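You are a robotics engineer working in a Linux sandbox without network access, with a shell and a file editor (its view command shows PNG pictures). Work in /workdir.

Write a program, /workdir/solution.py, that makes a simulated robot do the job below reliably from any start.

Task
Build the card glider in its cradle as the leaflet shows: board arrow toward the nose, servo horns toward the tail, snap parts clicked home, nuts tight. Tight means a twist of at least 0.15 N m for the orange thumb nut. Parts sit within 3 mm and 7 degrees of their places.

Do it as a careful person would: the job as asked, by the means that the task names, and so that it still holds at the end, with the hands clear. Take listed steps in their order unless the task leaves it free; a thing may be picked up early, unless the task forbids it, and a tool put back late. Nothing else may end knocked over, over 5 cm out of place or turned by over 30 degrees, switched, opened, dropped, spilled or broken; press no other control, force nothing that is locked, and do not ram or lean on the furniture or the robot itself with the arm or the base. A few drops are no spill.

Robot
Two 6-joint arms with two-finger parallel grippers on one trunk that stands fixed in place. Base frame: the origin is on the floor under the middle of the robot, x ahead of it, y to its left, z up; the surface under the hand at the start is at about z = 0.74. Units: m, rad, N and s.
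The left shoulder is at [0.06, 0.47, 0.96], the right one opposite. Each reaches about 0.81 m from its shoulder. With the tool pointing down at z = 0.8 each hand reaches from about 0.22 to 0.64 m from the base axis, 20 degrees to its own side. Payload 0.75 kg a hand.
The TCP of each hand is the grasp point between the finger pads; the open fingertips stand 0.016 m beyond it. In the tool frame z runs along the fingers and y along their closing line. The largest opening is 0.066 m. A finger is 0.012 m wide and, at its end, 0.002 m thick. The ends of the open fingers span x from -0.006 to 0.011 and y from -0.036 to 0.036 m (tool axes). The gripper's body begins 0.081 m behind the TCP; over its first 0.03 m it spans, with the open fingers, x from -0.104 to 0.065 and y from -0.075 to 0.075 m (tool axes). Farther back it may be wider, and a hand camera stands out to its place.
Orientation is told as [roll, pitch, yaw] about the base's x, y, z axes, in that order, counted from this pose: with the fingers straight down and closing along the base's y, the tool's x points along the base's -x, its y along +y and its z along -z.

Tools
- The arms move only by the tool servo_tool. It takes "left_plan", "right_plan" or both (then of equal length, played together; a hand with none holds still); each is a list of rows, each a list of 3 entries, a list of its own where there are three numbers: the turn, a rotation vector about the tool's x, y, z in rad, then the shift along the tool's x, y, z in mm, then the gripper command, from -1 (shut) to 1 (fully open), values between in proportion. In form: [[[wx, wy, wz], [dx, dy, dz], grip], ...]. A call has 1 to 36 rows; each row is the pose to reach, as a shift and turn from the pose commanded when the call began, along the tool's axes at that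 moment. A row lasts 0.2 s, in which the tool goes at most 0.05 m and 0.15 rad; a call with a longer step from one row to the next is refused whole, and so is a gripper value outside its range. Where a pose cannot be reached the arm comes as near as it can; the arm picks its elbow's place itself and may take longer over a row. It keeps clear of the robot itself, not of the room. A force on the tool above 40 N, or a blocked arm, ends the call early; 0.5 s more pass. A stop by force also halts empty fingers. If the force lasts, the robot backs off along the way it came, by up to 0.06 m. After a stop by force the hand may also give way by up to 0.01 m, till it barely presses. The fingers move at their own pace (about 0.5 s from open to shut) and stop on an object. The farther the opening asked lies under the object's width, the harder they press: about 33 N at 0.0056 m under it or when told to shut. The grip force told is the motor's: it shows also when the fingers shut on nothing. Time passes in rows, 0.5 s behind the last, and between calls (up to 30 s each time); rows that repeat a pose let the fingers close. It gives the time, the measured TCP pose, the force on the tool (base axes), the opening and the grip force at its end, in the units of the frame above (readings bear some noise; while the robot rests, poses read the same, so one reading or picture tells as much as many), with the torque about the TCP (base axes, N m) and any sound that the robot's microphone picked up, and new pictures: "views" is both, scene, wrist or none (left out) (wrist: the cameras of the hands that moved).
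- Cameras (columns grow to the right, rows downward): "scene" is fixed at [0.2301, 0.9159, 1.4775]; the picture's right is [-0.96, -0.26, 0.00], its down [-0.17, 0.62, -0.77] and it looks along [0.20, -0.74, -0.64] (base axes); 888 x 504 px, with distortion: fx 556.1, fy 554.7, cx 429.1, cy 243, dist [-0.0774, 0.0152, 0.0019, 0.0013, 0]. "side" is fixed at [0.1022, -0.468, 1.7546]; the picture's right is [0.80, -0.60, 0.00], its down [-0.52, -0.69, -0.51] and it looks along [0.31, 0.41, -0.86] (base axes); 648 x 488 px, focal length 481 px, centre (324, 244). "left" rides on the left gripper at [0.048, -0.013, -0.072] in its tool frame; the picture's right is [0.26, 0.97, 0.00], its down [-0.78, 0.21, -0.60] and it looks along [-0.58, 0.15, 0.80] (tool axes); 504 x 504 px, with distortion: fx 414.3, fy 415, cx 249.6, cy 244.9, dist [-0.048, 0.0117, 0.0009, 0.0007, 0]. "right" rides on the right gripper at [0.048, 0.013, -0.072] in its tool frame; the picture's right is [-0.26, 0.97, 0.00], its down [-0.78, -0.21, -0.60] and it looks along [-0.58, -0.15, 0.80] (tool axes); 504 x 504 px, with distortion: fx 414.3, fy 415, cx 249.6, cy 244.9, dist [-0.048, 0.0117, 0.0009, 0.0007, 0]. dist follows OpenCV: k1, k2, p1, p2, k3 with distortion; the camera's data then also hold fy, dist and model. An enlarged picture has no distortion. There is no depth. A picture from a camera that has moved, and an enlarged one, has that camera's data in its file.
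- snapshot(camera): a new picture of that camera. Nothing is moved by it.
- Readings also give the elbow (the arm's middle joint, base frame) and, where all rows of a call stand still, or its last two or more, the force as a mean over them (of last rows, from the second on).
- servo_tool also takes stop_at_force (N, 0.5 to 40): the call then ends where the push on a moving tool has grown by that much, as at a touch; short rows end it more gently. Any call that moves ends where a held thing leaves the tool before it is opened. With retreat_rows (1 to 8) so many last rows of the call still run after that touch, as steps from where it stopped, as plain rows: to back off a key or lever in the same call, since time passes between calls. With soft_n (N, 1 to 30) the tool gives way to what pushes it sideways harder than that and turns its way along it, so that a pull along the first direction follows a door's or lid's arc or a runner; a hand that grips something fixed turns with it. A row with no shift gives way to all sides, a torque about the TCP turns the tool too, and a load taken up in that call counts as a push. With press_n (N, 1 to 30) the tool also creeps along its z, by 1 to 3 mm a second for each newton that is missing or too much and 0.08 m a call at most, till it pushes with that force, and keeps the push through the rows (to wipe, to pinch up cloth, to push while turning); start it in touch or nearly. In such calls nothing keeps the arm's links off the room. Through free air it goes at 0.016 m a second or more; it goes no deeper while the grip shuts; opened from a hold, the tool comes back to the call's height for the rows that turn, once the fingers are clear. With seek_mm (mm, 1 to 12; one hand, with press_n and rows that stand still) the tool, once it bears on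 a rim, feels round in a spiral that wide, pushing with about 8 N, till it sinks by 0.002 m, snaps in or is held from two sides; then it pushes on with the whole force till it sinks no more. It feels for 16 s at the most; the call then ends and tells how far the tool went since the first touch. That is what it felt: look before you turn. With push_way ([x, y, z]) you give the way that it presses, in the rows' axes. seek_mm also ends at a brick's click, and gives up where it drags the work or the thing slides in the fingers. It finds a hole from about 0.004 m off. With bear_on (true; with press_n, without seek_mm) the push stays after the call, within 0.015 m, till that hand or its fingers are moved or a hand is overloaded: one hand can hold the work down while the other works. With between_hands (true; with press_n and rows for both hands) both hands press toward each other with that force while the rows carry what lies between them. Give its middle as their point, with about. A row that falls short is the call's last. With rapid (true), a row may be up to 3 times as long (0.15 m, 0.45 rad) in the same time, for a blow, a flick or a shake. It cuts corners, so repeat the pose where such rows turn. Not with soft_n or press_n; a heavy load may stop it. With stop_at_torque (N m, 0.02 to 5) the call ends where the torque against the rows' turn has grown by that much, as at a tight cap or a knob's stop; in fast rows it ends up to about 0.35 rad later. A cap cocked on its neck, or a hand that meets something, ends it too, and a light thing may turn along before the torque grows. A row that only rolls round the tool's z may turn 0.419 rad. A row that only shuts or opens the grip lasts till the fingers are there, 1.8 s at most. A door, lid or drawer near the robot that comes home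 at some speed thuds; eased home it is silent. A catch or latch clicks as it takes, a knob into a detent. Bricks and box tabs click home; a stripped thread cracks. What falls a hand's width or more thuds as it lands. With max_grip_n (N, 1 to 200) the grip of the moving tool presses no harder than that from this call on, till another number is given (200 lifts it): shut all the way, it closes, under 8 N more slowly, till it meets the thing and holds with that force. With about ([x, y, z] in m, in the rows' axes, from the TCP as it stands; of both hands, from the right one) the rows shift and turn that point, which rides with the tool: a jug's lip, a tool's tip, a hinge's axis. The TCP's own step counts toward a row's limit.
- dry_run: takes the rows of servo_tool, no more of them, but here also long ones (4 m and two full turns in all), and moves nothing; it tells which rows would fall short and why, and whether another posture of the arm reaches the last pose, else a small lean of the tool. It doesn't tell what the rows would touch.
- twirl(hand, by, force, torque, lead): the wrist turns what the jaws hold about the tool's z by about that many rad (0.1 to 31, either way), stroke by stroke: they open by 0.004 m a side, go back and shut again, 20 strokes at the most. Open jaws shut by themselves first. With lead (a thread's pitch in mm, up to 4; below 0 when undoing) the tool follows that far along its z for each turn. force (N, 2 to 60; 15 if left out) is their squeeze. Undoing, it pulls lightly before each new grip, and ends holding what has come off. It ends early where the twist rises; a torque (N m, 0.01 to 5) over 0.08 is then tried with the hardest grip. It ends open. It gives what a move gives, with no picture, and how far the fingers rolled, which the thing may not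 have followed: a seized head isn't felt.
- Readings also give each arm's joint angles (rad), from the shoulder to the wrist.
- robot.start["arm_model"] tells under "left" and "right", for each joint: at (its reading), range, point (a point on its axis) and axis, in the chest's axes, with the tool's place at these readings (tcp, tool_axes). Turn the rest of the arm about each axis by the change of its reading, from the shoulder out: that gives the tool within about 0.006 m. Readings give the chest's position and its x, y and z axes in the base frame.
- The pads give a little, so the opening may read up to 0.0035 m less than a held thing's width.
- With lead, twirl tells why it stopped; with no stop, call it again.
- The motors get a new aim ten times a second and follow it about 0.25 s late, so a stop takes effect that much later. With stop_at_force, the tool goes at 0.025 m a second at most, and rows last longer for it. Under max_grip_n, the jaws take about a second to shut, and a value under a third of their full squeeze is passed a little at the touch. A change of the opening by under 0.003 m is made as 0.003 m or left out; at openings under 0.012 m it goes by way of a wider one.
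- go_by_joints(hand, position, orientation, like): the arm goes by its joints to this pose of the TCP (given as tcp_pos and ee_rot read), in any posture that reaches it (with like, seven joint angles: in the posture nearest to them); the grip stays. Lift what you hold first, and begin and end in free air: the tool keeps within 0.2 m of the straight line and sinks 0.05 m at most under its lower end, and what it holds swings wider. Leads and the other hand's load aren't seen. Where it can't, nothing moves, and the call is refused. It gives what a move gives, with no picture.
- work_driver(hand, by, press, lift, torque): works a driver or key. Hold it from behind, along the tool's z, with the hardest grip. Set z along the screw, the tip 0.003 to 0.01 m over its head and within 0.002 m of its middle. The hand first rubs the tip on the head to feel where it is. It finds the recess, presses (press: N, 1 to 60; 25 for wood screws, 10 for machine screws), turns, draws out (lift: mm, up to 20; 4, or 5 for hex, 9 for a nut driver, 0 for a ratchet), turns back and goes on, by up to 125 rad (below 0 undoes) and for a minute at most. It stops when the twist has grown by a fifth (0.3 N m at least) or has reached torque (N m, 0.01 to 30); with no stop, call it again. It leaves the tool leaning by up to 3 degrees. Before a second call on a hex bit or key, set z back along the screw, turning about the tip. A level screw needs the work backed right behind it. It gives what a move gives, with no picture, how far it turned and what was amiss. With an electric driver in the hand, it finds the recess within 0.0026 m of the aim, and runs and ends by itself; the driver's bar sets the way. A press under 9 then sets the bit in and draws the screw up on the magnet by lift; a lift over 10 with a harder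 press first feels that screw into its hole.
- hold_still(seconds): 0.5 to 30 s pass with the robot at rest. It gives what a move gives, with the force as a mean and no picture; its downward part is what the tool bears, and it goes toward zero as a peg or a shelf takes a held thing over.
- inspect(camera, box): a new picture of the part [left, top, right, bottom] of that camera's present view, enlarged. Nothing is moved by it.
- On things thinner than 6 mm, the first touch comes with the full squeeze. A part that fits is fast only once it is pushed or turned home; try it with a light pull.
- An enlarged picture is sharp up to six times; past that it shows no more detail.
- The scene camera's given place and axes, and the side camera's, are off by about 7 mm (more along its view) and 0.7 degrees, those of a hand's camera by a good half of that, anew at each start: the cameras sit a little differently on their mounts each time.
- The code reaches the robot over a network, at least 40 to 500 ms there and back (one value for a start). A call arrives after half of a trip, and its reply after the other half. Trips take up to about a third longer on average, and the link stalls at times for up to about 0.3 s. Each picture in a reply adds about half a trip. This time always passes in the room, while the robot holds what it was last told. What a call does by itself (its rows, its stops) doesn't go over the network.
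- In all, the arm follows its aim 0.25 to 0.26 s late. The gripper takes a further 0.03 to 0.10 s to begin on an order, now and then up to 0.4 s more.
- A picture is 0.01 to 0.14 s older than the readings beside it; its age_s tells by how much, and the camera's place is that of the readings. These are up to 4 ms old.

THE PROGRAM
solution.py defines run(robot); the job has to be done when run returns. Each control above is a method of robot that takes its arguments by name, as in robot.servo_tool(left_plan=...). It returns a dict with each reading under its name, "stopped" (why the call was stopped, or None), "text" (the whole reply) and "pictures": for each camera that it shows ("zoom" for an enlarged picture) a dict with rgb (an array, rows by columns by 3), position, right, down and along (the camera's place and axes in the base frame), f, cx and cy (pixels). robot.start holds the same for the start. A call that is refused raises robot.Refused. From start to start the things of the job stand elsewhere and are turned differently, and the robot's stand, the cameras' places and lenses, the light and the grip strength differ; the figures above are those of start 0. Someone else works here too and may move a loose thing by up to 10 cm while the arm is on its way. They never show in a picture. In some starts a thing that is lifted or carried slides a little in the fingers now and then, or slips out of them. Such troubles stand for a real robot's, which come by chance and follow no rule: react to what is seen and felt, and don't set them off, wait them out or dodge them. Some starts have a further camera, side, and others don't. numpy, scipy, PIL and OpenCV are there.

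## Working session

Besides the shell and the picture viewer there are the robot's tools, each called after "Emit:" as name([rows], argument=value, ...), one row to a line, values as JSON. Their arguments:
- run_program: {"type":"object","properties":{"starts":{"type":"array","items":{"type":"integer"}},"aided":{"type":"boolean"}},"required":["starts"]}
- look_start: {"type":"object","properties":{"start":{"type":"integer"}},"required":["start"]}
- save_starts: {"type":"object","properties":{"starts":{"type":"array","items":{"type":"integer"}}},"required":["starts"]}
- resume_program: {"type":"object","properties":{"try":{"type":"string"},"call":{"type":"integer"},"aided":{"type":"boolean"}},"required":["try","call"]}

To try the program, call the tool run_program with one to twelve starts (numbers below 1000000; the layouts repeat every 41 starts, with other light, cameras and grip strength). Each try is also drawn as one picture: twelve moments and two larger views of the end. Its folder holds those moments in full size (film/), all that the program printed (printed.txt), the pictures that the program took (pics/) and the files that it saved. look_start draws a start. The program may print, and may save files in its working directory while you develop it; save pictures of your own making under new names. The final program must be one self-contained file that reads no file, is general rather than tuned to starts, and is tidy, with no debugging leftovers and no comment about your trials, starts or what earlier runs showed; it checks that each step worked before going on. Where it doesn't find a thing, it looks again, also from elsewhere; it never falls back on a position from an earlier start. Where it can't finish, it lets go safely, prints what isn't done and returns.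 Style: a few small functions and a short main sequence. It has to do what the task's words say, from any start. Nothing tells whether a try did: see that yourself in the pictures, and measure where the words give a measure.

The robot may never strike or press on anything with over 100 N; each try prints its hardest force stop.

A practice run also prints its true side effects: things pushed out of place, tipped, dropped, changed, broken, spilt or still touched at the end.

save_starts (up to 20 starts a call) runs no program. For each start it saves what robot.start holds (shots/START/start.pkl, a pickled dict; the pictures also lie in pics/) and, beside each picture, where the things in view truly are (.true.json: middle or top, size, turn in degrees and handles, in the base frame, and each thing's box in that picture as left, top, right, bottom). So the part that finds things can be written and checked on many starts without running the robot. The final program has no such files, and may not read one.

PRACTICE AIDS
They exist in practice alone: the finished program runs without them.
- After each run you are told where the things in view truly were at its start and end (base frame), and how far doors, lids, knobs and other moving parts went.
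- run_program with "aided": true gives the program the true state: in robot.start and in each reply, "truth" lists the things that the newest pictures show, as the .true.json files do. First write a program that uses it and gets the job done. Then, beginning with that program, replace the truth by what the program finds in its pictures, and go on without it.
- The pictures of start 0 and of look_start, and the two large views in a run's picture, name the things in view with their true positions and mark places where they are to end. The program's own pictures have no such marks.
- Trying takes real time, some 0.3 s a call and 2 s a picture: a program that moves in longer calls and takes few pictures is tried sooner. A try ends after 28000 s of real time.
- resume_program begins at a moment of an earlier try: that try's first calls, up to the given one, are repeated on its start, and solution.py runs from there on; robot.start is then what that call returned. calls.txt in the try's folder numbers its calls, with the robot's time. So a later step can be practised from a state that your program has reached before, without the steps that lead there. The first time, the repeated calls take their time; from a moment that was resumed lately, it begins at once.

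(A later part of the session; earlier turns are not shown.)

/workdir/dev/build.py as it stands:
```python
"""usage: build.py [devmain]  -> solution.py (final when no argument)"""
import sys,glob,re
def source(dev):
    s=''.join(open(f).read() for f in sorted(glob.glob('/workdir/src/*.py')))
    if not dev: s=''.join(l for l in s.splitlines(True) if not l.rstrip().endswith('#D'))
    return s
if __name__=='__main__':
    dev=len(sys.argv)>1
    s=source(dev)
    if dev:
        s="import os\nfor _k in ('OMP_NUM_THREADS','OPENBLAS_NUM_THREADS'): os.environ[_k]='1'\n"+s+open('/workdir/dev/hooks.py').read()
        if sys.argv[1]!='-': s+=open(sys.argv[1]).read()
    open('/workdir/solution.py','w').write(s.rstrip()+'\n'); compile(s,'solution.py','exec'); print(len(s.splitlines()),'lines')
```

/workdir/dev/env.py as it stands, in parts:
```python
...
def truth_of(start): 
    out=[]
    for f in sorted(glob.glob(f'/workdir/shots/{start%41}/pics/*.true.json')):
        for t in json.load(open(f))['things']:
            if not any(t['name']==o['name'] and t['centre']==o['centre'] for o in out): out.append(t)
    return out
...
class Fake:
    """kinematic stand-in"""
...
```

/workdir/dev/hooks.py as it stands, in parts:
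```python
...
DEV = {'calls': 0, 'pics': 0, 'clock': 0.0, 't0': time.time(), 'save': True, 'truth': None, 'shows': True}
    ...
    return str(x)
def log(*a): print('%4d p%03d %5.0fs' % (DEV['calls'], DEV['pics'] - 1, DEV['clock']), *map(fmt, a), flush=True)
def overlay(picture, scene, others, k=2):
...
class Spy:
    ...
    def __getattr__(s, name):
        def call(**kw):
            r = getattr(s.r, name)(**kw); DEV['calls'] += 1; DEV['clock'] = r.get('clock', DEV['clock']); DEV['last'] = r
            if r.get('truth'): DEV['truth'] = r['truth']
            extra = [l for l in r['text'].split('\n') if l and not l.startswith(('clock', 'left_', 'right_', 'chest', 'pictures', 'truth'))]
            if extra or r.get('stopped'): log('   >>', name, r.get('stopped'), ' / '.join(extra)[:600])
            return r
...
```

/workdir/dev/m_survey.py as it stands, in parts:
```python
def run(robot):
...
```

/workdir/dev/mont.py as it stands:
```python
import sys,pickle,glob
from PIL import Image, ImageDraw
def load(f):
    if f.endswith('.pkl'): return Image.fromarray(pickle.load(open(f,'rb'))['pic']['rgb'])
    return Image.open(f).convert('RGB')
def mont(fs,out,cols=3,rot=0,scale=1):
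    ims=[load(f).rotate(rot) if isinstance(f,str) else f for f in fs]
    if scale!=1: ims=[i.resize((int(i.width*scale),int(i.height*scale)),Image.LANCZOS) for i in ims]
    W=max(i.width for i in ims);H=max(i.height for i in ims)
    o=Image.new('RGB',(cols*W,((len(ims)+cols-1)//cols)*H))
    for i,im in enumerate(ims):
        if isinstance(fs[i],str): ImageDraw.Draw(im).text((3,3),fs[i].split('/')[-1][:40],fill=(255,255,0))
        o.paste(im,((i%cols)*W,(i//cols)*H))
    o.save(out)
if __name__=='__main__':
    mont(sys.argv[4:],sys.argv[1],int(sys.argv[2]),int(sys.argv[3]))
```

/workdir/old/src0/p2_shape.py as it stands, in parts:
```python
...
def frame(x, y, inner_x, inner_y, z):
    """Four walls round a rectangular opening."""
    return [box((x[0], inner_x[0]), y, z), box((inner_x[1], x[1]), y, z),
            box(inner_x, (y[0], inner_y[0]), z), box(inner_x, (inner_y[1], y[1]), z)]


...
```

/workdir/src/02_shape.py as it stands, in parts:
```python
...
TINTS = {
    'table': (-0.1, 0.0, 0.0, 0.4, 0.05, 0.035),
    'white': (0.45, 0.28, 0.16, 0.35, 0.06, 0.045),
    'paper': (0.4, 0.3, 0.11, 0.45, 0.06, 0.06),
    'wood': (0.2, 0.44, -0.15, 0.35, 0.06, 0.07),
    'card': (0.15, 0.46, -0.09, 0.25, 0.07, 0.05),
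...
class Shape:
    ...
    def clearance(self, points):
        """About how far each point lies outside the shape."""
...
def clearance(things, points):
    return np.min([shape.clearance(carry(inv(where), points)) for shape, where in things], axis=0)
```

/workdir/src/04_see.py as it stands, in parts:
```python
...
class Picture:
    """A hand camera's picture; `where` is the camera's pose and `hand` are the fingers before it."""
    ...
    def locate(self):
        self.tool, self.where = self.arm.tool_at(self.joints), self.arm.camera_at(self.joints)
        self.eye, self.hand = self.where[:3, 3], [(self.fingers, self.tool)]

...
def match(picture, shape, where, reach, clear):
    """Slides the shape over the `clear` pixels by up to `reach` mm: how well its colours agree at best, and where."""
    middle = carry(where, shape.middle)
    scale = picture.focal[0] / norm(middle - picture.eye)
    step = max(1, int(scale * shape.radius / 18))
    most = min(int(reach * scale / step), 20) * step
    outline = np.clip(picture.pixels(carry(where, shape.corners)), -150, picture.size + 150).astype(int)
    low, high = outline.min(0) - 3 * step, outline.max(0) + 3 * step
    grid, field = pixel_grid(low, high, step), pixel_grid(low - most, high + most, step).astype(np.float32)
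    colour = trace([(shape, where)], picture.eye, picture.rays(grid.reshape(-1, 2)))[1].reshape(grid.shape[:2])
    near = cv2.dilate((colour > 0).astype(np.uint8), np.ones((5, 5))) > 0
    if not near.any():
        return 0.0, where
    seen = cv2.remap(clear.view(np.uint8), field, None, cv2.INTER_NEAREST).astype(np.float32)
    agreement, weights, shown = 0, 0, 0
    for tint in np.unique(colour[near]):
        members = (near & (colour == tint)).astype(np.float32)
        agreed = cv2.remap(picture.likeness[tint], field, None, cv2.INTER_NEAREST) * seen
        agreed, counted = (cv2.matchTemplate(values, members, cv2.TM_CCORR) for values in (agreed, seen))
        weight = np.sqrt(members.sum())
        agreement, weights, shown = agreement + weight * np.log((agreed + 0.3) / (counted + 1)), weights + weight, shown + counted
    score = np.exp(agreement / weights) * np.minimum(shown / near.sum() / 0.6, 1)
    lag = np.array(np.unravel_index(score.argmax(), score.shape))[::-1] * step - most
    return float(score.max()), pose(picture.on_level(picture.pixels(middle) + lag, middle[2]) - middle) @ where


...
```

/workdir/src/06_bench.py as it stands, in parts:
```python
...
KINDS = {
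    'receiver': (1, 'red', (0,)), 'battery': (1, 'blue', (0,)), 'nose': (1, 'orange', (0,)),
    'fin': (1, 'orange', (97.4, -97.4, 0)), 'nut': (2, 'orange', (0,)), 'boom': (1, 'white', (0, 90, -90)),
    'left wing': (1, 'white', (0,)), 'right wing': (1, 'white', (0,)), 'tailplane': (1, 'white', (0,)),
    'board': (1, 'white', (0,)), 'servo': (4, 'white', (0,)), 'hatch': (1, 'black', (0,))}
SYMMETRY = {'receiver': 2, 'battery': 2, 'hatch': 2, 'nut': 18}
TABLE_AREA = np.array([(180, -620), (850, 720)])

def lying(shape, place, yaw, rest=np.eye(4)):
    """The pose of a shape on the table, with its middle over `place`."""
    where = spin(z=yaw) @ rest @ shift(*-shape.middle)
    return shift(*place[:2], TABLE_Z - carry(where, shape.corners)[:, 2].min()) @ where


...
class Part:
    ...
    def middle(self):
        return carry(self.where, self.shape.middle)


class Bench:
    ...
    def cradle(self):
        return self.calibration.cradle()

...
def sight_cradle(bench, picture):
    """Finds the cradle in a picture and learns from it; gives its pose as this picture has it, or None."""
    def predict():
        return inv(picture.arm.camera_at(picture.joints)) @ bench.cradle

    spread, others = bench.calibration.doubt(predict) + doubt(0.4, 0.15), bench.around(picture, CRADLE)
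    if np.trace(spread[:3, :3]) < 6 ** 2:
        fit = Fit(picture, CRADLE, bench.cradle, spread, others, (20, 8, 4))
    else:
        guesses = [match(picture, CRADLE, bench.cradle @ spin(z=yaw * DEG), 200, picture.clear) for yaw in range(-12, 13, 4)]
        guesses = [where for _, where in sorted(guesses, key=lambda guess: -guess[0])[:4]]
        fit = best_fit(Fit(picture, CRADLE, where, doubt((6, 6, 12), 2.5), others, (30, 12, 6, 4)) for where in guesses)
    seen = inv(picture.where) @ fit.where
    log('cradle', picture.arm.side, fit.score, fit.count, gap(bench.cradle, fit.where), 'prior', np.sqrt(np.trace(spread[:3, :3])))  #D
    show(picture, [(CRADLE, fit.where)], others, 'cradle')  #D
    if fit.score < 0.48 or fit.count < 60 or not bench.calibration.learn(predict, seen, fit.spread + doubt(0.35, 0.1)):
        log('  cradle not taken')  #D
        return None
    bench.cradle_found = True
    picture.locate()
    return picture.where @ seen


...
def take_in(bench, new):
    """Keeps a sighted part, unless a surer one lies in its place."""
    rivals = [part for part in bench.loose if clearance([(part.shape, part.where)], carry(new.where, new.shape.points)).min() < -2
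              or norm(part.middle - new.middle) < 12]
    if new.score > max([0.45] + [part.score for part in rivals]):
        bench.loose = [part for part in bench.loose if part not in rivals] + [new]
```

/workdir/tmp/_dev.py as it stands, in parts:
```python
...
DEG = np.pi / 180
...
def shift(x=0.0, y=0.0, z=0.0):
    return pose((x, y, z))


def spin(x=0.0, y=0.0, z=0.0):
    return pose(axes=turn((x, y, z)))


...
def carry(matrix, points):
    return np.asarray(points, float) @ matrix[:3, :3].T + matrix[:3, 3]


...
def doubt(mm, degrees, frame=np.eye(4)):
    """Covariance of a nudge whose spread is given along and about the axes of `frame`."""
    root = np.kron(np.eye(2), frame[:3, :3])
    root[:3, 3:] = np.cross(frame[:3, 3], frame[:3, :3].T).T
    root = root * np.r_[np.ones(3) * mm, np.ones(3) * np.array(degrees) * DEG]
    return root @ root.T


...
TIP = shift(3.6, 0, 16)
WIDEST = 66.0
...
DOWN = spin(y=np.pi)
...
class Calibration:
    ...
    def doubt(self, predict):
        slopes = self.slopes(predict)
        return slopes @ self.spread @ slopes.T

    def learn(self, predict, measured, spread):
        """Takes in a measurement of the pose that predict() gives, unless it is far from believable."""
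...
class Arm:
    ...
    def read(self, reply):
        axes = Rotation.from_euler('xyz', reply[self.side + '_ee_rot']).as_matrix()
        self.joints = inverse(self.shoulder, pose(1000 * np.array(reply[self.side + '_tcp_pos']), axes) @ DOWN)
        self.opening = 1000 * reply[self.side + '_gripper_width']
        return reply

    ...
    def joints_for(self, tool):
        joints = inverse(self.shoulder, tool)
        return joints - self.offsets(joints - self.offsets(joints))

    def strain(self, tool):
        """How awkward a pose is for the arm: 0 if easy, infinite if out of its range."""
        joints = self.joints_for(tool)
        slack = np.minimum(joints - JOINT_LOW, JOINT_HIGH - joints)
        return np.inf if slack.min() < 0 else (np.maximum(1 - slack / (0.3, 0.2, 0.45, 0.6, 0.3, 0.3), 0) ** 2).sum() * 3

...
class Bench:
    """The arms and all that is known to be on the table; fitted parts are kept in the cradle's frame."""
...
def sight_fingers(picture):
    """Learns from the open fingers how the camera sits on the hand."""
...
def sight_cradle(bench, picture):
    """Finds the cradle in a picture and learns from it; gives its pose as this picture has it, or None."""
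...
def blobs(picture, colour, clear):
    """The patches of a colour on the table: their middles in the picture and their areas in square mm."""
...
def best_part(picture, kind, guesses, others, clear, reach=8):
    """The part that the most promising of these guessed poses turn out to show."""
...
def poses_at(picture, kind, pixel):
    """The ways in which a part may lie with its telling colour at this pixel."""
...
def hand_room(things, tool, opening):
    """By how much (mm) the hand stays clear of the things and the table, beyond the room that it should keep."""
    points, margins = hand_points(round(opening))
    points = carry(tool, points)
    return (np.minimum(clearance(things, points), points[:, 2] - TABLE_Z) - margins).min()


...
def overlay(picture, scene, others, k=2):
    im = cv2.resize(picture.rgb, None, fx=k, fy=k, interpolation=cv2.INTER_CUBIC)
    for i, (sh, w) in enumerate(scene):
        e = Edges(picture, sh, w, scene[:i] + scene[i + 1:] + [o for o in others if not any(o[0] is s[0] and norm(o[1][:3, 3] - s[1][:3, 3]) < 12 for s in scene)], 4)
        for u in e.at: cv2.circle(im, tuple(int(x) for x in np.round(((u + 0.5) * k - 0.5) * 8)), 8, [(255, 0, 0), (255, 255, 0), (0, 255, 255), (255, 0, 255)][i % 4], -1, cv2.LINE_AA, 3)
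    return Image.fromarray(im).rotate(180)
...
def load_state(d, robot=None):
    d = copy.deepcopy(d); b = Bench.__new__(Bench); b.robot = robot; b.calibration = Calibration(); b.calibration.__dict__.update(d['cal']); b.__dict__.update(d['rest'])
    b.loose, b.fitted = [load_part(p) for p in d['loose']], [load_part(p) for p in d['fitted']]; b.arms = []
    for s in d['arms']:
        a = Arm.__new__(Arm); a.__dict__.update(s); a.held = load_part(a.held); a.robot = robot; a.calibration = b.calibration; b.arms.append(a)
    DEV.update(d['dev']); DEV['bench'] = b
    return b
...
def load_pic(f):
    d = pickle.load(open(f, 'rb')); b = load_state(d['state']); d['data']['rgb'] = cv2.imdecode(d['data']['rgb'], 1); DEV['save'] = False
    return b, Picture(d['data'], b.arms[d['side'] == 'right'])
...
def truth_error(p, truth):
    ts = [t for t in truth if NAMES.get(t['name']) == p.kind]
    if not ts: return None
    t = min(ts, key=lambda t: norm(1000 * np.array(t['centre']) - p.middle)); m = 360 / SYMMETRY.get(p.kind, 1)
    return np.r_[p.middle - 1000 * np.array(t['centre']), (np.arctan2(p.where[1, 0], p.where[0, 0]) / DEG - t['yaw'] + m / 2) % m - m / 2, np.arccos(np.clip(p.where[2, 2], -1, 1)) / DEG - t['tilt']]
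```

```bash
cd /workdir; python - <<'E'
p='dev/hooks.py'; s=open(p).read()
s=s.replace("def log(*a): print('%4d p%03d %5.0fs' % (DEV['calls'], DEV['pics'] - 1, DEV['clock']), *map(fmt, a), flush=True)",
"def log(*a): print('%4d p%03d %5.0fs' % (DEV['calls'], DEV['pics'] - 1, DEV['clock']), *map(fmt, a), flush=True, file=LOG)\nLOG = open('log.txt', 'a') if '/runs/' in os.getcwd() else sys.stdout")
s=s.replace("'pictures', 'truth'))]","'pictures', 'truth')) and 'joints allow a turn' not in l]")
open(p,'w').write(s)
E
grep -h -E "fingers|cradle|leaflet" runs/010_start1/printed.txt runs/010_start3/printed.txt | cut -c1-150; cd runs/010_start3/ov; ls; python /workdir/dev/mont.py /workdir/tmp/m.png 2 0 p019_parts.jpg p006_parts.jpg
```

```text
   3 p000     7s fingers left 0.79 375 [-5.30 1.83 6.42 | 0.44 -0.02 0.32]
   3 p000     7s cradle left 0.70 1586 [10.56 -57.03 8.75 | -1.97 -3.66 -1.69] prior 120.65
   5 p001    13s leaflet 0.63 377 [622.17 74.04 740.13 | 0.35 0.10 5.23]
   7 p002    18s cradle left 0.75 1637 [1.90 0.74 1.07 | -0.49 0.24 0.02] prior 2.48
   9 p003    23s cradle left 0.76 1696 [-1.28 -2.49 -2.32 | -0.38 0.38 -0.32] prior 1.71
  12 p004    32s cradle left 0.70 1586 [-0.39 -0.52 0.15 | -0.25 0.09 -0.08] prior 2.36
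  28 p011   101s fingers right 0.81 376 [3.94 -1.65 0.44 | 0.13 0.09 -0.38]
  28 p011   101s cradle right 0.69 1600 [7.00 -8.45 0.11 | 0.13 -0.17 2.92] prior 43.60
  30 p012   108s cradle right 0.70 1729 [-1.62 -0.11 0.29 | 0.15 0.51 0.22] prior 1.60
  32 p013   114s cradle right 0.74 1468 [1.29 -0.69 -0.52 | -0.28 -0.16 0.44] prior 1.38
  35 p014   123s cradle right 0.77 1337 [1.36 -0.85 -0.12 | -0.25 -0.23 -0.17] prior 2.27
  48 p020   158s cradle [409.62  14.14] -89.98
   3 p000     6s fingers left 0.80 370 [-1.38 -1.45 4.56 | 0.32 0.70 0.47]
   3 p000     6s cradle left 0.67 1599 [-46.50 -7.16 1.21 | -2.57 -2.90 -0.76] prior 120.68
   5 p001    13s leaflet 0.76 345 [684.18 38.46 738.31 | 0.37 0.20 4.42]
   7 p002    17s cradle left 0.73 1681 [0.05 -0.63 0.09 | -0.38 0.22 0.05] prior 3.45
   9 p003    22s cradle left 0.76 1671 [-0.12 -2.19 -1.04 | -0.47 0.21 -0.15] prior 1.73
  12 p004    30s cradle left 0.74 1293 [-3.32 0.42 -0.14 | -0.24 0.41 0.14] prior 2.18
  27 p011    89s fingers right 0.73 374 [1.66 -1.23 2.14 | -0.54 0.37 -0.48]
  27 p011    89s cradle right 0.63 1510 [5.50 -8.47 1.84 | -1.58 1.54 -1.54] prior 43.38
  29 p012    95s cradle right 0.69 1720 [-4.52 -0.69 3.03 | 0.36 0.86 0.32] prior 2.18
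  31 p013   101s cradle right 0.70 1481 [0.55 -3.40 -2.82 | -0.43 -0.02 0.92] prior 2.01
  34 p014   109s cradle right 0.68 1552 [0.42 0.09 0.32 | -0.22 0.17 -0.05] prior 1.94
  47 p020   140s cradle [460.45  61.33] -89.97
p000_cradle.jpg
p001_leaflet.jpg
p002_cradle.jpg
p003_cradle.jpg
p004_cradle.jpg
p005_parts.jpg
p006_parts.jpg
p007_parts.jpg
p008_parts.jpg
p009_parts.jpg
p010_parts.jpg
p011_cradle.jpg
p012_cradle.jpg
p013_cradle.jpg
p014_cradle.jpg
p015_parts.jpg
p016_parts.jpg
p017_parts.jpg
p018_parts.jpg
p019_parts.jpg
p020_parts.jpg
```

View /workdir/tmp/m.png

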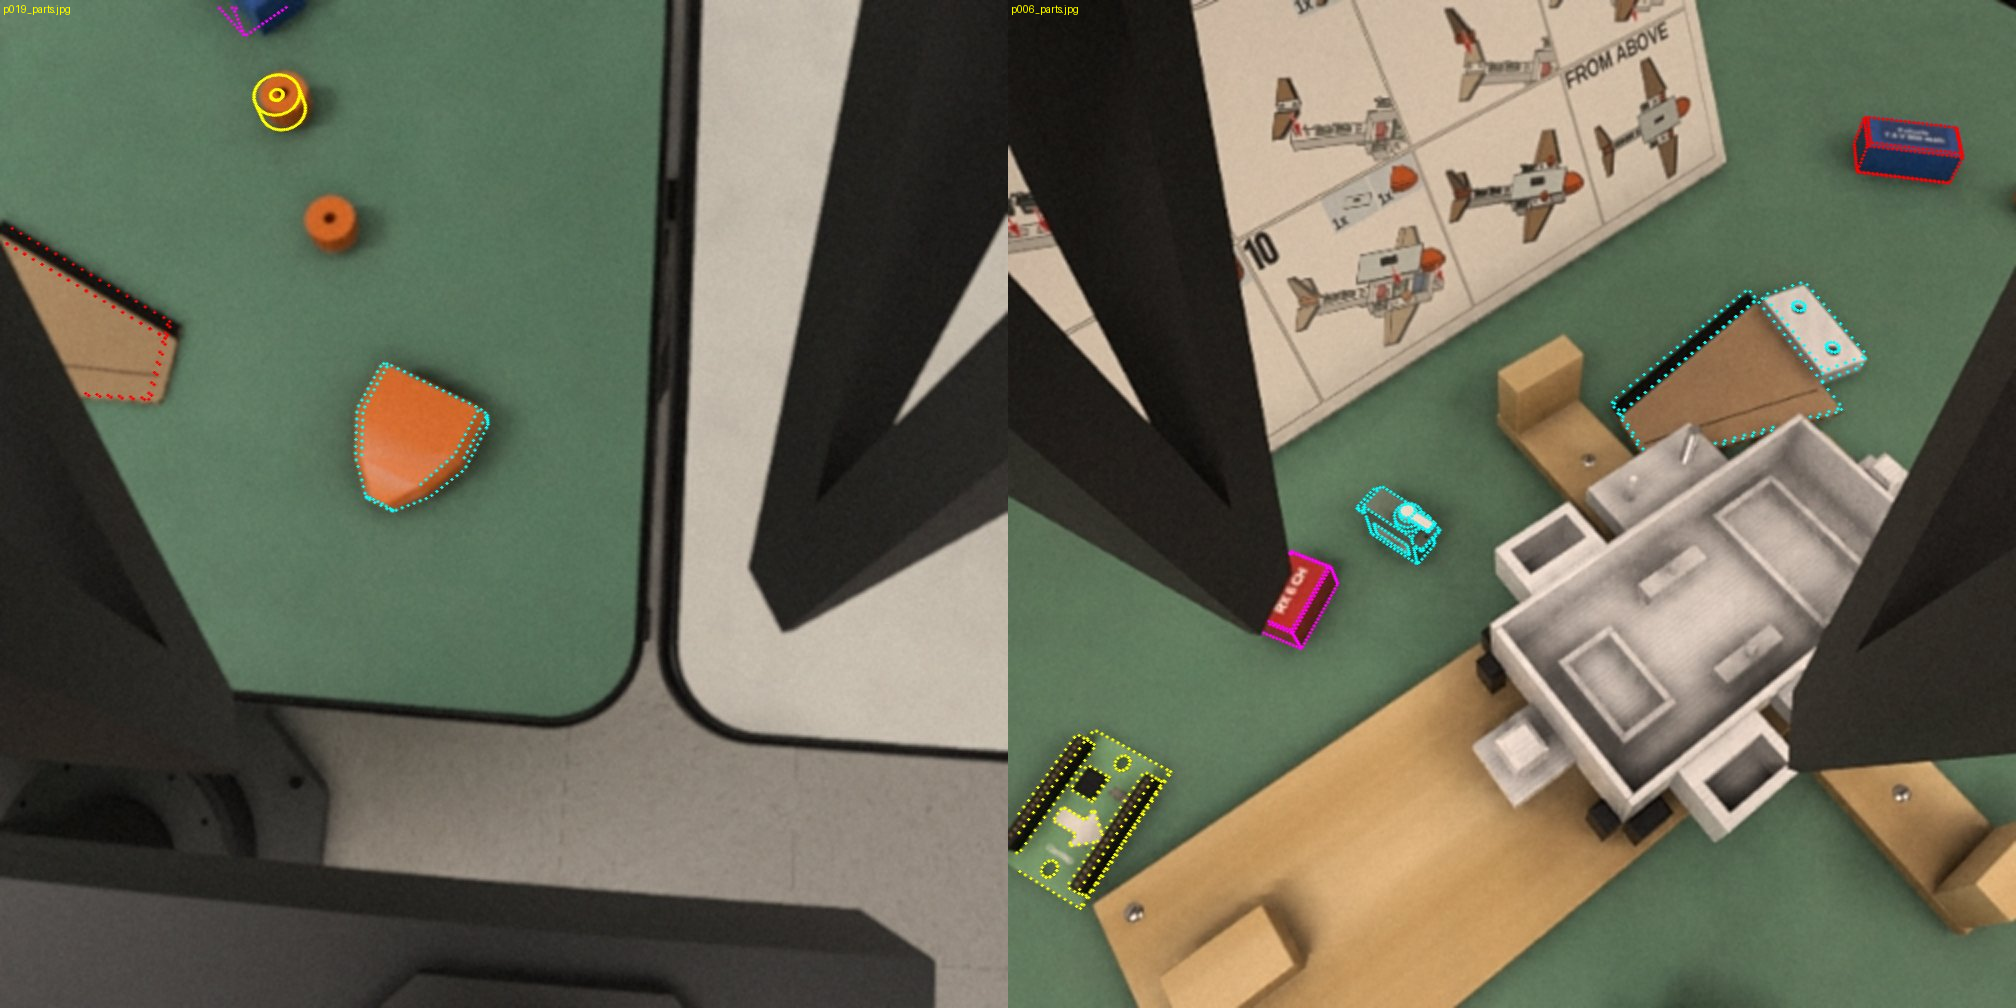

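```bash
cd /workdir; cat > tmp/t3.py <<'E'
from env import *
os.chdir('/workdir/tmp'); DEV['save']=False; DEV['shows']=False
for st in (1,3):
    b=Bench(Fake(st)); known=set()
    for f in sorted(glob.glob(f'/workdir/runs/009_start{st}/rec*cal*.pkl')):
        d=pickle.load(open(f,'rb')); arm=b.arms['right' in f.split('/')[-1]]; arm.read(d['read']); p=Picture(d['pic'],arm)
        if arm.side not in known: sight_fingers(p); p.locate(); known.add(arm.side)
        sight_cradle(b,p)
    for arm in b.arms: print(np.round(b.calibration.state[arm.errors] / np.r_[[DEG] * 10, 1, 1, 1, [DEG] * 3], 2).tolist())
    print(b.calibration.state[:3])
E
dev/py tmp/t3.py | cut -c17-130
```

```text
 fingers left 0.75 374 [-5.34 1.81 6.53 | 0.34 -0.07 0.25]
 cradle left 0.71 1525 [3.30 -55.69 16.36 | -1.09 -3.66 -2.55] prior 121.34
 cradle left 0.71 1552 [6.96 1.30 1.93 | 0.33 -0.29 -0.45] prior 8.89
 cradle left 0.74 1813 [0.29 -0.02 1.08 | -0.09 -0.01 0.02] prior 1.39
 cradle left 0.71 1233 [-0.03 1.92 1.24 | 0.15 0.01 0.08] prior 1.39
 cradle left 0.76 1457 [2.25 -1.15 1.67 | -0.14 -0.21 -0.11] prior 1.27
 cradle left 0.74 1862 [0.31 -0.22 0.51 | -0.26 -0.17 -0.04] prior 0.84
 cradle left 0.75 1720 [0.19 -0.63 -0.14 | -0.16 -0.16 -0.06] prior 0.83
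 cradle left 0.78 1592 [-0.03 0.35 -0.07 | -0.09 -0.10 -0.07] prior 0.87
 cradle left 0.77 1346 [-0.08 -0.81 -0.76 | -0.06 -0.09 0.01] prior 0.79
 cradle left 0.71 1431 [-0.55 0.66 0.76 | -0.09 0.04 0.03] prior 0.81
 cradle left 0.77 1091 [2.57 1.63 3.56 | -0.08 -0.21 -0.21] prior 0.85
   cradle not taken
 cradle left 0.72 1990 [0.89 -0.98 0.05 | -0.09 0.02 -0.15] prior 1.08
 cradle left 0.72 1280 [-0.41 -1.36 -0.24 | -0.20 -0.09 -0.06] prior 0.80
 cradle left 0.75 1888 [-0.00 -0.22 -0.14 | -0.01 -0.09 -0.02] prior 0.76
 cradle left 0.78 1298 [-0.30 0.09 0.35 | -0.41 -0.03 -0.05] prior 0.80
 cradle left 0.74 1490 [-0.27 0.17 0.72 | -0.19 0.04 0.00] prior 0.76
 fingers right 0.75 376 [3.94 -1.66 0.44 | 0.13 0.09 -0.37]
 cradle right 0.75 1673 [10.63 -4.72 0.91 | 0.55 -0.82 2.52] prior 33.35
 cradle right 0.70 1628 [-1.94 1.03 1.26 | -0.38 0.06 0.08] prior 3.15
 cradle right 0.74 1228 [-1.98 2.94 2.68 | 0.04 0.27 -0.06] prior 2.37
 cradle right 0.71 1571 [-0.64 0.12 0.01 | 0.07 0.05 0.13] prior 0.84
 cradle right 0.75 1689 [1.18 -0.35 -0.63 | -0.04 -0.03 -0.00] prior 1.00
 cradle right 0.73 1522 [0.28 -0.00 -0.22 | 0.01 -0.07 -0.02] prior 0.77
 cradle right 0.67 1484 [-0.01 0.14 -0.10 | -0.00 -0.01 0.04] prior 0.91
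 cradle right 0.72 1583 [0.34 -0.03 -0.18 | 0.05 0.01 0.06] prior 0.79
 cradle right 0.72 1254 [0.04 0.47 -0.26 | -0.06 -0.06 0.09] prior 0.79
 cradle right 0.75 1444 [-0.01 -0.54 -0.08 | -0.08 -0.01 0.03] prior 0.85
 cradle right 0.77 1444 [0.28 -0.23 0.41 | 0.02 -0.05 0.09] prior 0.87
 cradle right 0.74 1687 [-0.14 -0.72 -0.08 | 0.11 0.12 -0.06] prior 0.81
 cradle right 0.73 1269 [-0.21 0.18 0.24 | 0.12 0.14 -0.04] prior 0.77
 cradle right 0.73 1409 [1.01 1.53 0.03 | -0.05 0.19 -0.26] prior 0.75
 cradle right 0.72 1421 [0.53 -0.55 -1.05 | 0.05 -0.07 0.09] prior 0.74
 cradle right 0.71 1385 [0.13 -0.59 -0.01 | 0.07 0.07 0.04] prior 0.74
19, 3.16, 0.95, -2.56, -0.01, 0.14, 0.14, -0.07, -1.57, -0.33, -8.5, 0.06, 0.64, 0.21]
68, 0.57, -0.16, 3.6, -0.13, 0.26, 0.29, 0.03, 3.06, 3.21, 1.76, 0.19, -0.06, 0.32]
-1.57]
 fingers left 0.68 370 [-1.40 -1.47 4.64 | 0.23 0.65 0.43]
 cradle left 0.75 1373 [-47.25 -4.18 12.01 | -1.88 -3.24 -1.58] prior 121.30
 cradle left 0.69 1714 [3.86 0.84 1.58 | 0.25 -0.17 -0.20] prior 9.01
 cradle left 0.75 1893 [0.15 -0.30 0.55 | -0.06 -0.02 -0.06] prior 1.45
 cradle left 0.72 1343 [0.44 0.78 0.48 | 0.08 0.10 0.03] prior 1.39
 cradle left 0.72 1299 [1.70 -0.24 1.23 | 0.01 -0.07 -0.13] prior 1.28
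 cradle left 0.74 1620 [-0.23 -0.28 0.22 | -0.15 -0.10 -0.13] prior 0.83
 cradle left 0.75 1625 [0.12 -0.01 0.06 | -0.04 -0.02 0.02] prior 0.83
 cradle left 0.76 1482 [1.06 0.51 0.39 | -0.06 -0.21 -0.09] prior 0.86
 cradle left 0.73 1833 [-0.19 -0.88 -0.47 | -0.12 -0.05 -0.03] prior 0.79
 cradle left 0.72 1257 [-0.15 -0.16 0.02 | -0.11 0.05 0.12] prior 0.81
 cradle left 0.70 1672 [1.71 0.63 0.44 | -0.29 -0.05 -0.03] prior 0.86
 cradle left 0.72 1472 [-0.52 -0.76 -0.86 | -0.20 0.11 -0.01] prior 1.11
 cradle left 0.73 1453 [-0.27 -0.08 -0.02 | -0.08 -0.03 0.03] prior 0.80
 cradle left 0.71 1826 [-0.20 0.04 -0.17 | -0.08 -0.02 -0.03] prior 0.75
 cradle left 0.70 1504 [-0.70 -0.20 0.00 | -0.13 -0.04 0.06] prior 0.77
 cradle left 0.74 1444 [-0.44 -0.28 0.08 | -0.03 0.07 -0.00] prior 0.74
 fingers right 0.69 374 [1.65 -1.24 2.19 | -0.52 0.36 -0.48]
 cradle right 0.68 1330 [10.96 -10.02 0.34 | -1.44 1.40 -2.32] prior 35.84
 cradle right 0.68 1307 [-1.92 2.17 -1.29 | -0.60 -0.76 0.04] prior 3.34
 cradle right 0.64 1166 [-1.94 3.24 2.39 | -0.11 0.27 0.04] prior 2.58
 cradle right 0.65 1729 [0.36 0.25 -0.07 | 0.05 0.07 -0.01] prior 0.85
 cradle right 0.63 1460 [-0.82 0.38 1.14 | 0.08 0.21 0.16] prior 1.04
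 cradle right 0.65 1720 [0.20 0.47 0.01 | 0.05 -0.02 0.06] prior 0.78
 cradle right 0.59 1353 [-0.01 1.27 0.74 | -0.02 0.09 0.03] prior 0.92
 cradle right 0.67 1410 [0.24 -0.59 -0.82 | -0.22 -0.10 0.14] prior 0.80
 cradle right 0.64 1209 [0.33 1.33 -0.35 | -0.10 0.03 -0.03] prior 0.80
 cradle right 0.66 1606 [-0.49 -1.02 -0.19 | -0.21 0.18 0.06] prior 0.87
 cradle right 0.69 1261 [0.05 -1.16 -0.07 | -0.06 0.16 0.08] prior 0.86
 cradle right 0.67 1412 [-0.88 -0.07 0.27 | 0.01 0.10 0.29] prior 0.82
 cradle right 0.68 1094 [-0.27 0.38 0.27 | 0.09 0.09 0.27] prior 0.77
 cradle right 0.69 1382 [0.06 0.21 0.02 | 0.16 0.03 0.32] prior 0.75
 cradle right 0.69 1212 [0.13 -0.30 -1.25 | 0.06 0.04 0.18] prior 0.74
 cradle right 0.67 1479 [0.94 -0.38 -0.67 | -0.01 -0.08 0.21] prior 0.76
.28, 3.45, 0.19, -1.83, -0.17, 0.21, -0.28, -0.13, 1.03, 1.35, -3.99, -0.51, 0.37, -0.17]
31, -1.8, 0.2, -0.62, -0.11, 0.09, -0.24, 0.1, 2.96, 2.01, -0.55, -0.27, -0.62, 0.01]
-1.57]
```

```bash
cd /workdir; cat > tmp/t4.py <<'E'
from env import *
os.chdir('/workdir/tmp'); DEV['shows']=False
ims=[]
for f in ['010_start3/rec/p019','010_start5/rec/p020','010_start0/rec/p019']:
    b,p=load_pic(f'/workdir/runs/{f}.pkl')
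    for px,a in blobs(p,'orange',p.clear):
        if a>900: continue
        q=best_part(p,'nut',poses_at(p,'nut',px),p.hand,p.clear); m=match(p,q.shape,q.where,0,p.clear)[0]; print(q.score,m,q.score**2/m)
        x,y=px.astype(int); k=8
        im=overlay(p,[(q.shape,q.where)],[],k).rotate(180).crop(((x-25)*k,(y-25)*k,(x+25)*k,(y+25)*k)); ims.append(im)
mont(ims[:4],'m.png',4)
E
dev/py tmp/t4.py
```

```text
0.44758606 0.2572125792503357 0.7788627
0.4617979 0.2518441677093506 0.84678274
0.45894307 0.28738778829574585 0.7329078
0.4575541 0.2998448312282562 0.69821364
0.0 0.004972277209162712 0.0
0.50812334 0.30888667702674866 0.8358707
0.53195864 0.3696606159210205 0.76551294
```

View /workdir/tmp/m.png

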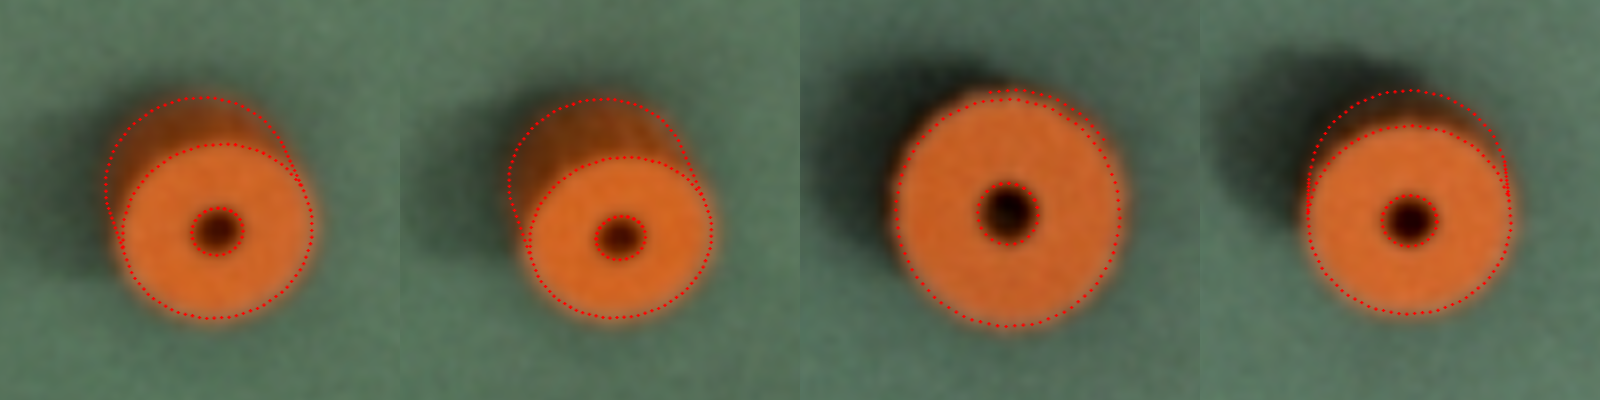

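```bash
cd /workdir; python - <<'E'
p='/workdir/src/04_see.py'; s=open(p).read()
s=s.replace("""    near = cv2.dilate((colour > 0).astype(np.uint8), np.ones((5, 5))) > 0
""","""    near = (cv2.dilate((colour > 0).astype(np.uint8), np.ones((5, 5))) > 0) & (colour != list(TINTS).index('hole'))
""")
open(p,'w').write(s)
p='/workdir/src/06_bench.py'; s=open(p).read()
s=s.replace("""    if fit.score < 0.48 or fit.count < 60 or not bench.calibration.learn(predict, seen, fit.spread + doubt(0.35, 0.1)):
        log('  cradle not taken')  #D
        return None
    bench.cradle_found = True
""","""    if fit.score < 0.48 or fit.count < 60:
        log('  cradle not taken')  #D
        return None
    bench.cradle_found |= bench.calibration.learn(predict, seen, fit.spread + doubt(0.6, 0.15))
""")
s=s.replace("+ doubt(0.4, 0.15), bench.around","+ doubt(1.0, 0.3), bench.around")
s=s.replace("TABLE_AREA = np.array([(180, -620), (850, 720)])","TABLE_AREA = np.array([(190, -580), (850, 700)])")
s=s.replace("""        bench.loose = [part for part in bench.loose if part not in rivals] + [new]
""","""        bench.loose = [part for part in bench.loose if part not in rivals] + [new]
        kin = sorted((part for part in bench.loose if part.kind == new.kind), key=lambda part: -part.score)
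        spare = kin[KINDS[new.kind][0] - sum(part.kind == new.kind for part in bench.fitted):]
        bench.loose = [part for part in bench.loose if part not in spare]
""")
s=s.replace("new.score > max([0.45]","new.score > max([0.5]")
open(p,'w').write(s)
E
cat > src/08_plan.py <<'E'
# ---------------------------------------------------------------- choosing how to take a part

# Where the fingertips go, the axis along which they close, the width there, and whether the hold suits fitting.
HOLDS = {
    'board': [((0, 0, 3), 'x', 40, True)],
    'receiver': [((0, 0, 8.5), 'x', 20, True), ((0, 0, 8.5), 'y', 34, True)],
    'battery': [((0, 0, 9), 'x', 30, True), ((0, 0, 9), 'y', 60, True)],
    'boom': [((69, 0, 8), 'y', 28, True), ((60, 0, 8), 'y', 28, True), ((0, 0, 8), 'y', 28, False),
             ((-59.5, 0, 29), 'x', 32, False)],
    'servo': [((2, 0, 20.5), 'y', 13, True), ((0, 0, 14), 'x', 38, False)],
    'tailplane': [((0, 0, 4.5), 'y', 22, True), ((0, 0, 2.5), 'x', 44, True)],
    'fin': [((0, 0, 4), 'y', 18, True), ((0, 0, 3.5), 'x', 44, True)],
    'left wing': [((0, 0, 2.5), 'x', 60, True), ((0, 0, 4.5), 'y', 28, False)],
    'right wing': [((0, 0, 2.5), 'x', 60, True), ((0, 0, 4.5), 'y', 28, False)],
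    'nut': [((0, 0, 8), 'y', 24, True)],
    'hatch': [((0, 0, 10), 'y', 12, True), ((0, 0, 10), 'x', 44, True)],
    'nose': [((-16, 0, 7), 'y', 56, True)]}
STAND_OFF, RELEASE_GAP = 70, 2.0


class Grasp:
    """A way to hold a part; `tool` is the tool's pose in the part's frame."""

    def __init__(self, kind, hold, flip, lean):
        point, axis, self.width, self.fits = hold
        self.tool = (shift(*point) @ shift(z=5 * abs(np.sin(lean))) @ spin(z=flip + (axis == 'x') * np.pi / 2)
                     @ spin(y=lean) @ DOWN @ inv(TIP))


@lru_cache(None)
def grasps(kind):
    return [Grasp(kind, hold, flip, lean * DEG)
            for hold in HOLDS[kind] for flip in (0, np.pi) for lean in np.arange(-180, 180, 7.5)]


def twins(kind, where):
    """The poses that a part cannot be told apart in."""
    count = SYMMETRY.get(kind, 1)
    return [where @ spin(z=2 * np.pi * i / count) for i in range(count)]


def effort(arm, tool):
    """The arm's strain, and a price for leaning the tool."""
    lean = np.arccos(np.clip(-tool[2, 2], -1, 1)) / DEG
    if lean > 62 or abs(tool[2, 1]) > 0.2:
        return np.inf
    return arm.strain(tool) + (lean / 35) ** 2


def room_to_take(things, arm, grasp, where):
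    """The opening with which to come down on a part, and the room that is then left."""
    tool, options = where @ grasp.tool, []
    if arm.strain(tool @ shift(z=-STAND_OFF)) == np.inf:
        return -np.inf, WIDEST
    for side in (7, 4.5, 3):
        opening = min(grasp.width + 2 * side, WIDEST)
        room = min(hand_room(things, tool @ shift(z=-back), opening) for back in (0, 15, 40))
        options.append((min(room, (opening - grasp.width) / 2 - 2, 2), opening))
        if room > 0.5:
            break
    return max(options)


def room_to_leave(things, arm, grasp, where):
    tool = where @ grasp.tool
    if arm.strain(shift(z=45) @ tool) == np.inf:
        return -np.inf
    return min(hand_room(things, shift(z=up) @ tool, min(grasp.width + 2 * RELEASE_GAP, WIDEST)) for up in (0, 12))


class Move:
    """Which arm takes a part from `start` to `goal`, with which grasp."""

    def __init__(self, cost, arm, grasp, start, goal):
        self.cost, self.arm, self.grasp, self.start, self.goal = cost, arm, grasp, start, goal


def plan_move(bench, part, start, goals, fitting, arms=None):
    """The easiest move from a pose to one of the goals that leaves the hand room at both ends, or None."""
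    things, moves, best = bench.things(but=part), [], None
    for arm, grasp in itertools.product(arms or bench.arms, grasps(part.kind)):
        if grasp.fits or not fitting:
            starts, ends = ([(effort(arm, where @ grasp.tool), where) for where in poses if (where @ grasp.tool)[2, 2] < -0.45]
                            for poses in (twins(part.kind, start), goals))
            moves += [Move(a + (1 + fitting) * b, arm, grasp, here, there)
                      for (a, here), (b, there) in itertools.product(starts, ends) if a + b < np.inf]
    for move in sorted(moves, key=lambda move: move.cost)[:300]:
        if best and move.cost > best.cost:
            break
        room = room_to_leave(things, move.arm, move.grasp, move.goal)
        if room > -1:
            room = min(room + 0.5, room_to_take(things, move.arm, move.grasp, move.start)[0])
            move.cost += 1.5 * max(1 - room, 0) ** 2
            if room > -1 and (best is None or move.cost < best.cost):
                best = move
    return best


def free_spots(bench, part):
    """Upright poses on free table, the nearest first."""
    things = bench.things(but=part)
    places = sorted(itertools.product(range(250, 660, 45), range(-430, 560, 45)),
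                    key=lambda place: norm(part.middle[:2] - place))
    for place in places:
        poses = [lying(part.shape, place, yaw * DEG) for yaw in range(0, 360, 30)]
        yield [where for where in poses if clearance(things, carry(where, part.shape.points)).min() > 22
               and carry(where, part.shape.corners)[:, 0].min() > 215]


def plan_relay(bench, part, seats):
    """The move that sets a part down where it can be taken again for fitting, or None."""
    found = []
    for poses in free_spots(bench, part):
        for where in poses:
            first = plan_move(bench, part, part.where, [where], False)
            second = first and plan_move(bench, part, where, seats, True)
            if second:
                found.append((first.cost + second.cost, first))
        if len(found) > 12:
            break
    return min(found, key=lambda entry: entry[0])[1] if found else None


E
cat > tmp/t5.py <<'E'
from env import *
os.chdir('/workdir/tmp'); DEV['shows']=False
SEATS=[('board',(-4,0,33)),('receiver',(-54,0,25)),('battery',(48,0,25)),('boom',(-170.5,0,29)),('servo',(-45,57,32.2)),('servo',(-45,-57,32.2)),('servo',(-181,0,32)),('servo',(-137,0,32)),('tailplane',(-230,0,51)),('fin',(-230,0,61)),('left wing',(18,58,43)),('right wing',(18,-58,43)),('nut',(33,58,53)),('nut',(33,-58,53)),('hatch',(0,0,48)),('nose',(115,0,29))]
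for st in map(int,sys.argv[1:]):
    b=load_state(pickle.load(open(glob.glob(f'/workdir/runs/010_start{st}/ck/*')[0],'rb')))
    b.loose=[p for p in b.loose if abs(truth_error(p,truth_of(st))[:2]).max()<25]
    for kind,at in SEATS:
        t=time.time(); seats=twins(kind,b.cradle@shift(*at)); ms=[(plan_move(b,p,p.where,seats,True),p) for p in b.loose if p.kind==kind]
        if not ms: print(kind,'missing'); continue
        m,p=min(ms,key=lambda e:e[0].cost if e[0] else 1e9); tag=''
        if not m: m=plan_relay(b,p,seats); tag='RELAY'
        if m:
            a,g=m.start@m.grasp.tool,m.goal@m.grasp.tool
            print(st,kind,tag,m.arm.side,'w',m.grasp.width,'cost %.1f lean %.0f %.0f camside %.2f'%(m.cost,np.arccos(-a[2,2])/DEG,np.arccos(-g[2,2])/DEG,g[2,0]),'elbow %.2f %.2f'%(m.arm.joints_for(a)[2],m.arm.joints_for(g)[2]),'room',np.round(room_to_take(b.things(p),m.arm,m.grasp,m.start),1),round(room_to_leave(b.things(p),m.arm,m.grasp,m.goal),1),'%.1fs'%(time.time()-t))
        else: print(st,kind,'NONE',time.time()-t)
        b.loose.remove(p); p.where=shift(*at); b.fitted.append(p)
E
dev/py tmp/t5.py 0 3
```

```text
Still running in the background as job /tmp/bash_jobs.1000/fa95e1713373 (pid 3220).
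```

```bash
cat /tmp/bash_jobs.1000/fa95e1713373/stdout; kill -- -$(cat /tmp/bash_jobs.1000/fa95e1713373/pid); cd /workdir; cat > tmp/t6.py <<'E'
from env import *
import cProfile,pstats
b=load_state(pickle.load(open(glob.glob(f'/workdir/runs/010_start0/ck/*')[0],'rb')))
p=[p for p in b.loose if p.kind=='board'][0]
cProfile.run("print(plan_move(b,p,p.where,[b.cradle@shift(-4,0,33)],True))",'/workdir/tmp/prof'); pstats.Stats('/workdir/tmp/prof').sort_stats('cumtime').print_stats(10)
for g in grasps('board'):
    if g.tool[2,2]<-0.8:
        t=b.cradle@shift(-4,0,33)@g.tool
        print(np.round(t[:3,2],2),[round(effort(a,t),1) for a in b.arms],[round(room_to_leave(b.things(p),a,g,b.cradle@shift(-4,0,33)),1) for a in b.arms],[round(effort(a,p.where@g.tool),1) for a in b.arms],room_to_take(b.things(p),b.arms[0],g,p.where))
E
timeout 100 dev/py -u tmp/t6.py
```

```text
<env.Move object at 0x7f12c17faa50>
Fri Dec 25 09:45:53 2026    /workdir/tmp/prof

         45547 function calls (45539 primitive calls) in 0.899 seconds

   Ordered by: cumulative time
   List reduced from 150 to 10 due to restriction <10>

   ncalls  tottime  percall  cumtime  percall filename:lineno(function)
        1    0.000    0.000    0.899    0.899 {built-in method builtins.exec}
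        1    0.000    0.000    0.898    0.898 <string>:1(<module>)
        1    0.003    0.003    0.898    0.898 /workdir/tmp/_dev.py:1039(plan_move)
  190/182    0.001    0.000    0.795    0.004 {built-in method builtins.min}
       38    0.002    0.000    0.790    0.021 /workdir/tmp/_dev.py:871(hand_room)
       38    0.017    0.000    0.671    0.018 /workdir/tmp/_dev.py:218(clearance)
        4    0.001    0.000    0.648    0.162 /workdir/tmp/_dev.py:1011(room_to_take)
       40    0.001    0.000    0.645    0.016 /workdir/tmp/_dev.py:1018(<genexpr>)
      684    0.203    0.000    0.550    0.001 /workdir/tmp/_dev.py:172(clearance)
       59    0.247    0.004    0.247    0.004 {method 'reduceat' of 'numpy.ufunc' objects}


[ 0.5  -0.   -0.87] [np.float64(0.7), np.float64(inf)] [np.float64(7.2), -inf] [np.float64(0.7), np.float64(inf)] (np.float64(-7.8319489407911576), 54)
[ 0.38 -0.   -0.92] [np.float64(0.4), np.float64(inf)] [np.float64(7.2), -inf] [np.float64(0.4), np.float64(inf)] (np.float64(-7.588465445797691), 54)
[ 0.26 -0.   -0.97] [np.float64(0.2), np.float64(inf)] [np.float64(7.2), -inf] [np.float64(0.2), np.float64(inf)] (np.float64(-2.8996969569505273), 49.0)
[ 0.13 -0.   -0.99] [np.float64(0.1), np.float64(inf)] [np.float64(7.3), -inf] [np.float64(0.0), np.float64(inf)] (np.float64(-5.993730327150764), 46)
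[ 0. -0. -1.] [np.float64(0.7), np.float64(inf)] [np.float64(7.4), -inf] [np.float64(0.0), np.float64(inf)] (np.float64(-7.480950706342134), 46)
[-0.13  0.   -0.99] [np.float64(inf), np.float64(inf)] [-inf, -inf] [np.float64(0.0), np.float64(inf)] (np.float64(-8.587155460161704), 46)
[-0.26  0.   -0.97] [np.float64(inf), np.float64(inf)] [-inf, -inf] [np.float64(0.2), np.float64(inf)] (np.float64(-8.703444368227666), 46)
[-0.38  0.   -0.92] [np.float64(inf), np.float64(inf)] [-inf, -inf] [np.float64(0.4), np.float64(4.1)] (np.float64(-14.528787099519922), 54)
[-0.5   0.   -0.87] [np.float64(inf), np.float64(inf)] [-inf, -inf] [np.float64(0.7), np.float64(2.5)] (np.float64(-29.074994217323827), 54)
[-0.5   0.   -0.87] [np.float64(inf), np.float64(inf)] [-inf, -inf] [np.float64(0.7), np.float64(2.9)] (np.float64(-8.797317599091473), 46)
[-0.38  0.   -0.92] [np.float64(inf), np.float64(inf)] [-inf, -inf] [np.float64(0.4), np.float64(5.0)] (np.float64(-8.503948844621478), 46)
[-0.26  0.   -0.97] [np.float64(inf), np.float64(inf)] [-inf, -inf] [np.float64(0.2), np.float64(inf)] (np.float64(-8.870871283508068), 46)
[-0.13  0.   -0.99] [np.float64(3.1), np.float64(inf)] [np.float64(7.3), -inf] [np.float64(0.0), np.float64(inf)] (np.float64(-8.020455607317276), 46)
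[-0.  0. -1.] [np.float64(0.4), np.float64(inf)] [np.float64(7.4), -inf] [np.float64(0.0), np.float64(inf)] (np.float64(-6.6648610225094576), 54)
[ 0.13 -0.   -0.99] [np.float64(0.0), np.float64(inf)] [np.float64(7.2), -inf] [np.float64(0.0), np.float64(inf)] (np.float64(-2.976682428165832), 49.0)
[ 0.26 -0.   -0.97] [np.float64(0.2), np.float64(inf)] [np.float64(7.2), -inf] [np.float64(0.2), np.float64(inf)] (np.float64(0.9467148646373971), 54)
[ 0.38 -0.   -0.92] [np.float64(0.4), np.float64(inf)] [np.float64(7.1), -inf] [np.float64(0.4), np.float64(inf)] (np.float64(0.8488185200956195), 54)
[ 0.5  -0.   -0.87] [np.float64(0.7), np.float64(inf)] [np.float64(3.7), -inf] [np.float64(0.7), np.float64(inf)] (np.float64(-8.269298207113394), 54)
```

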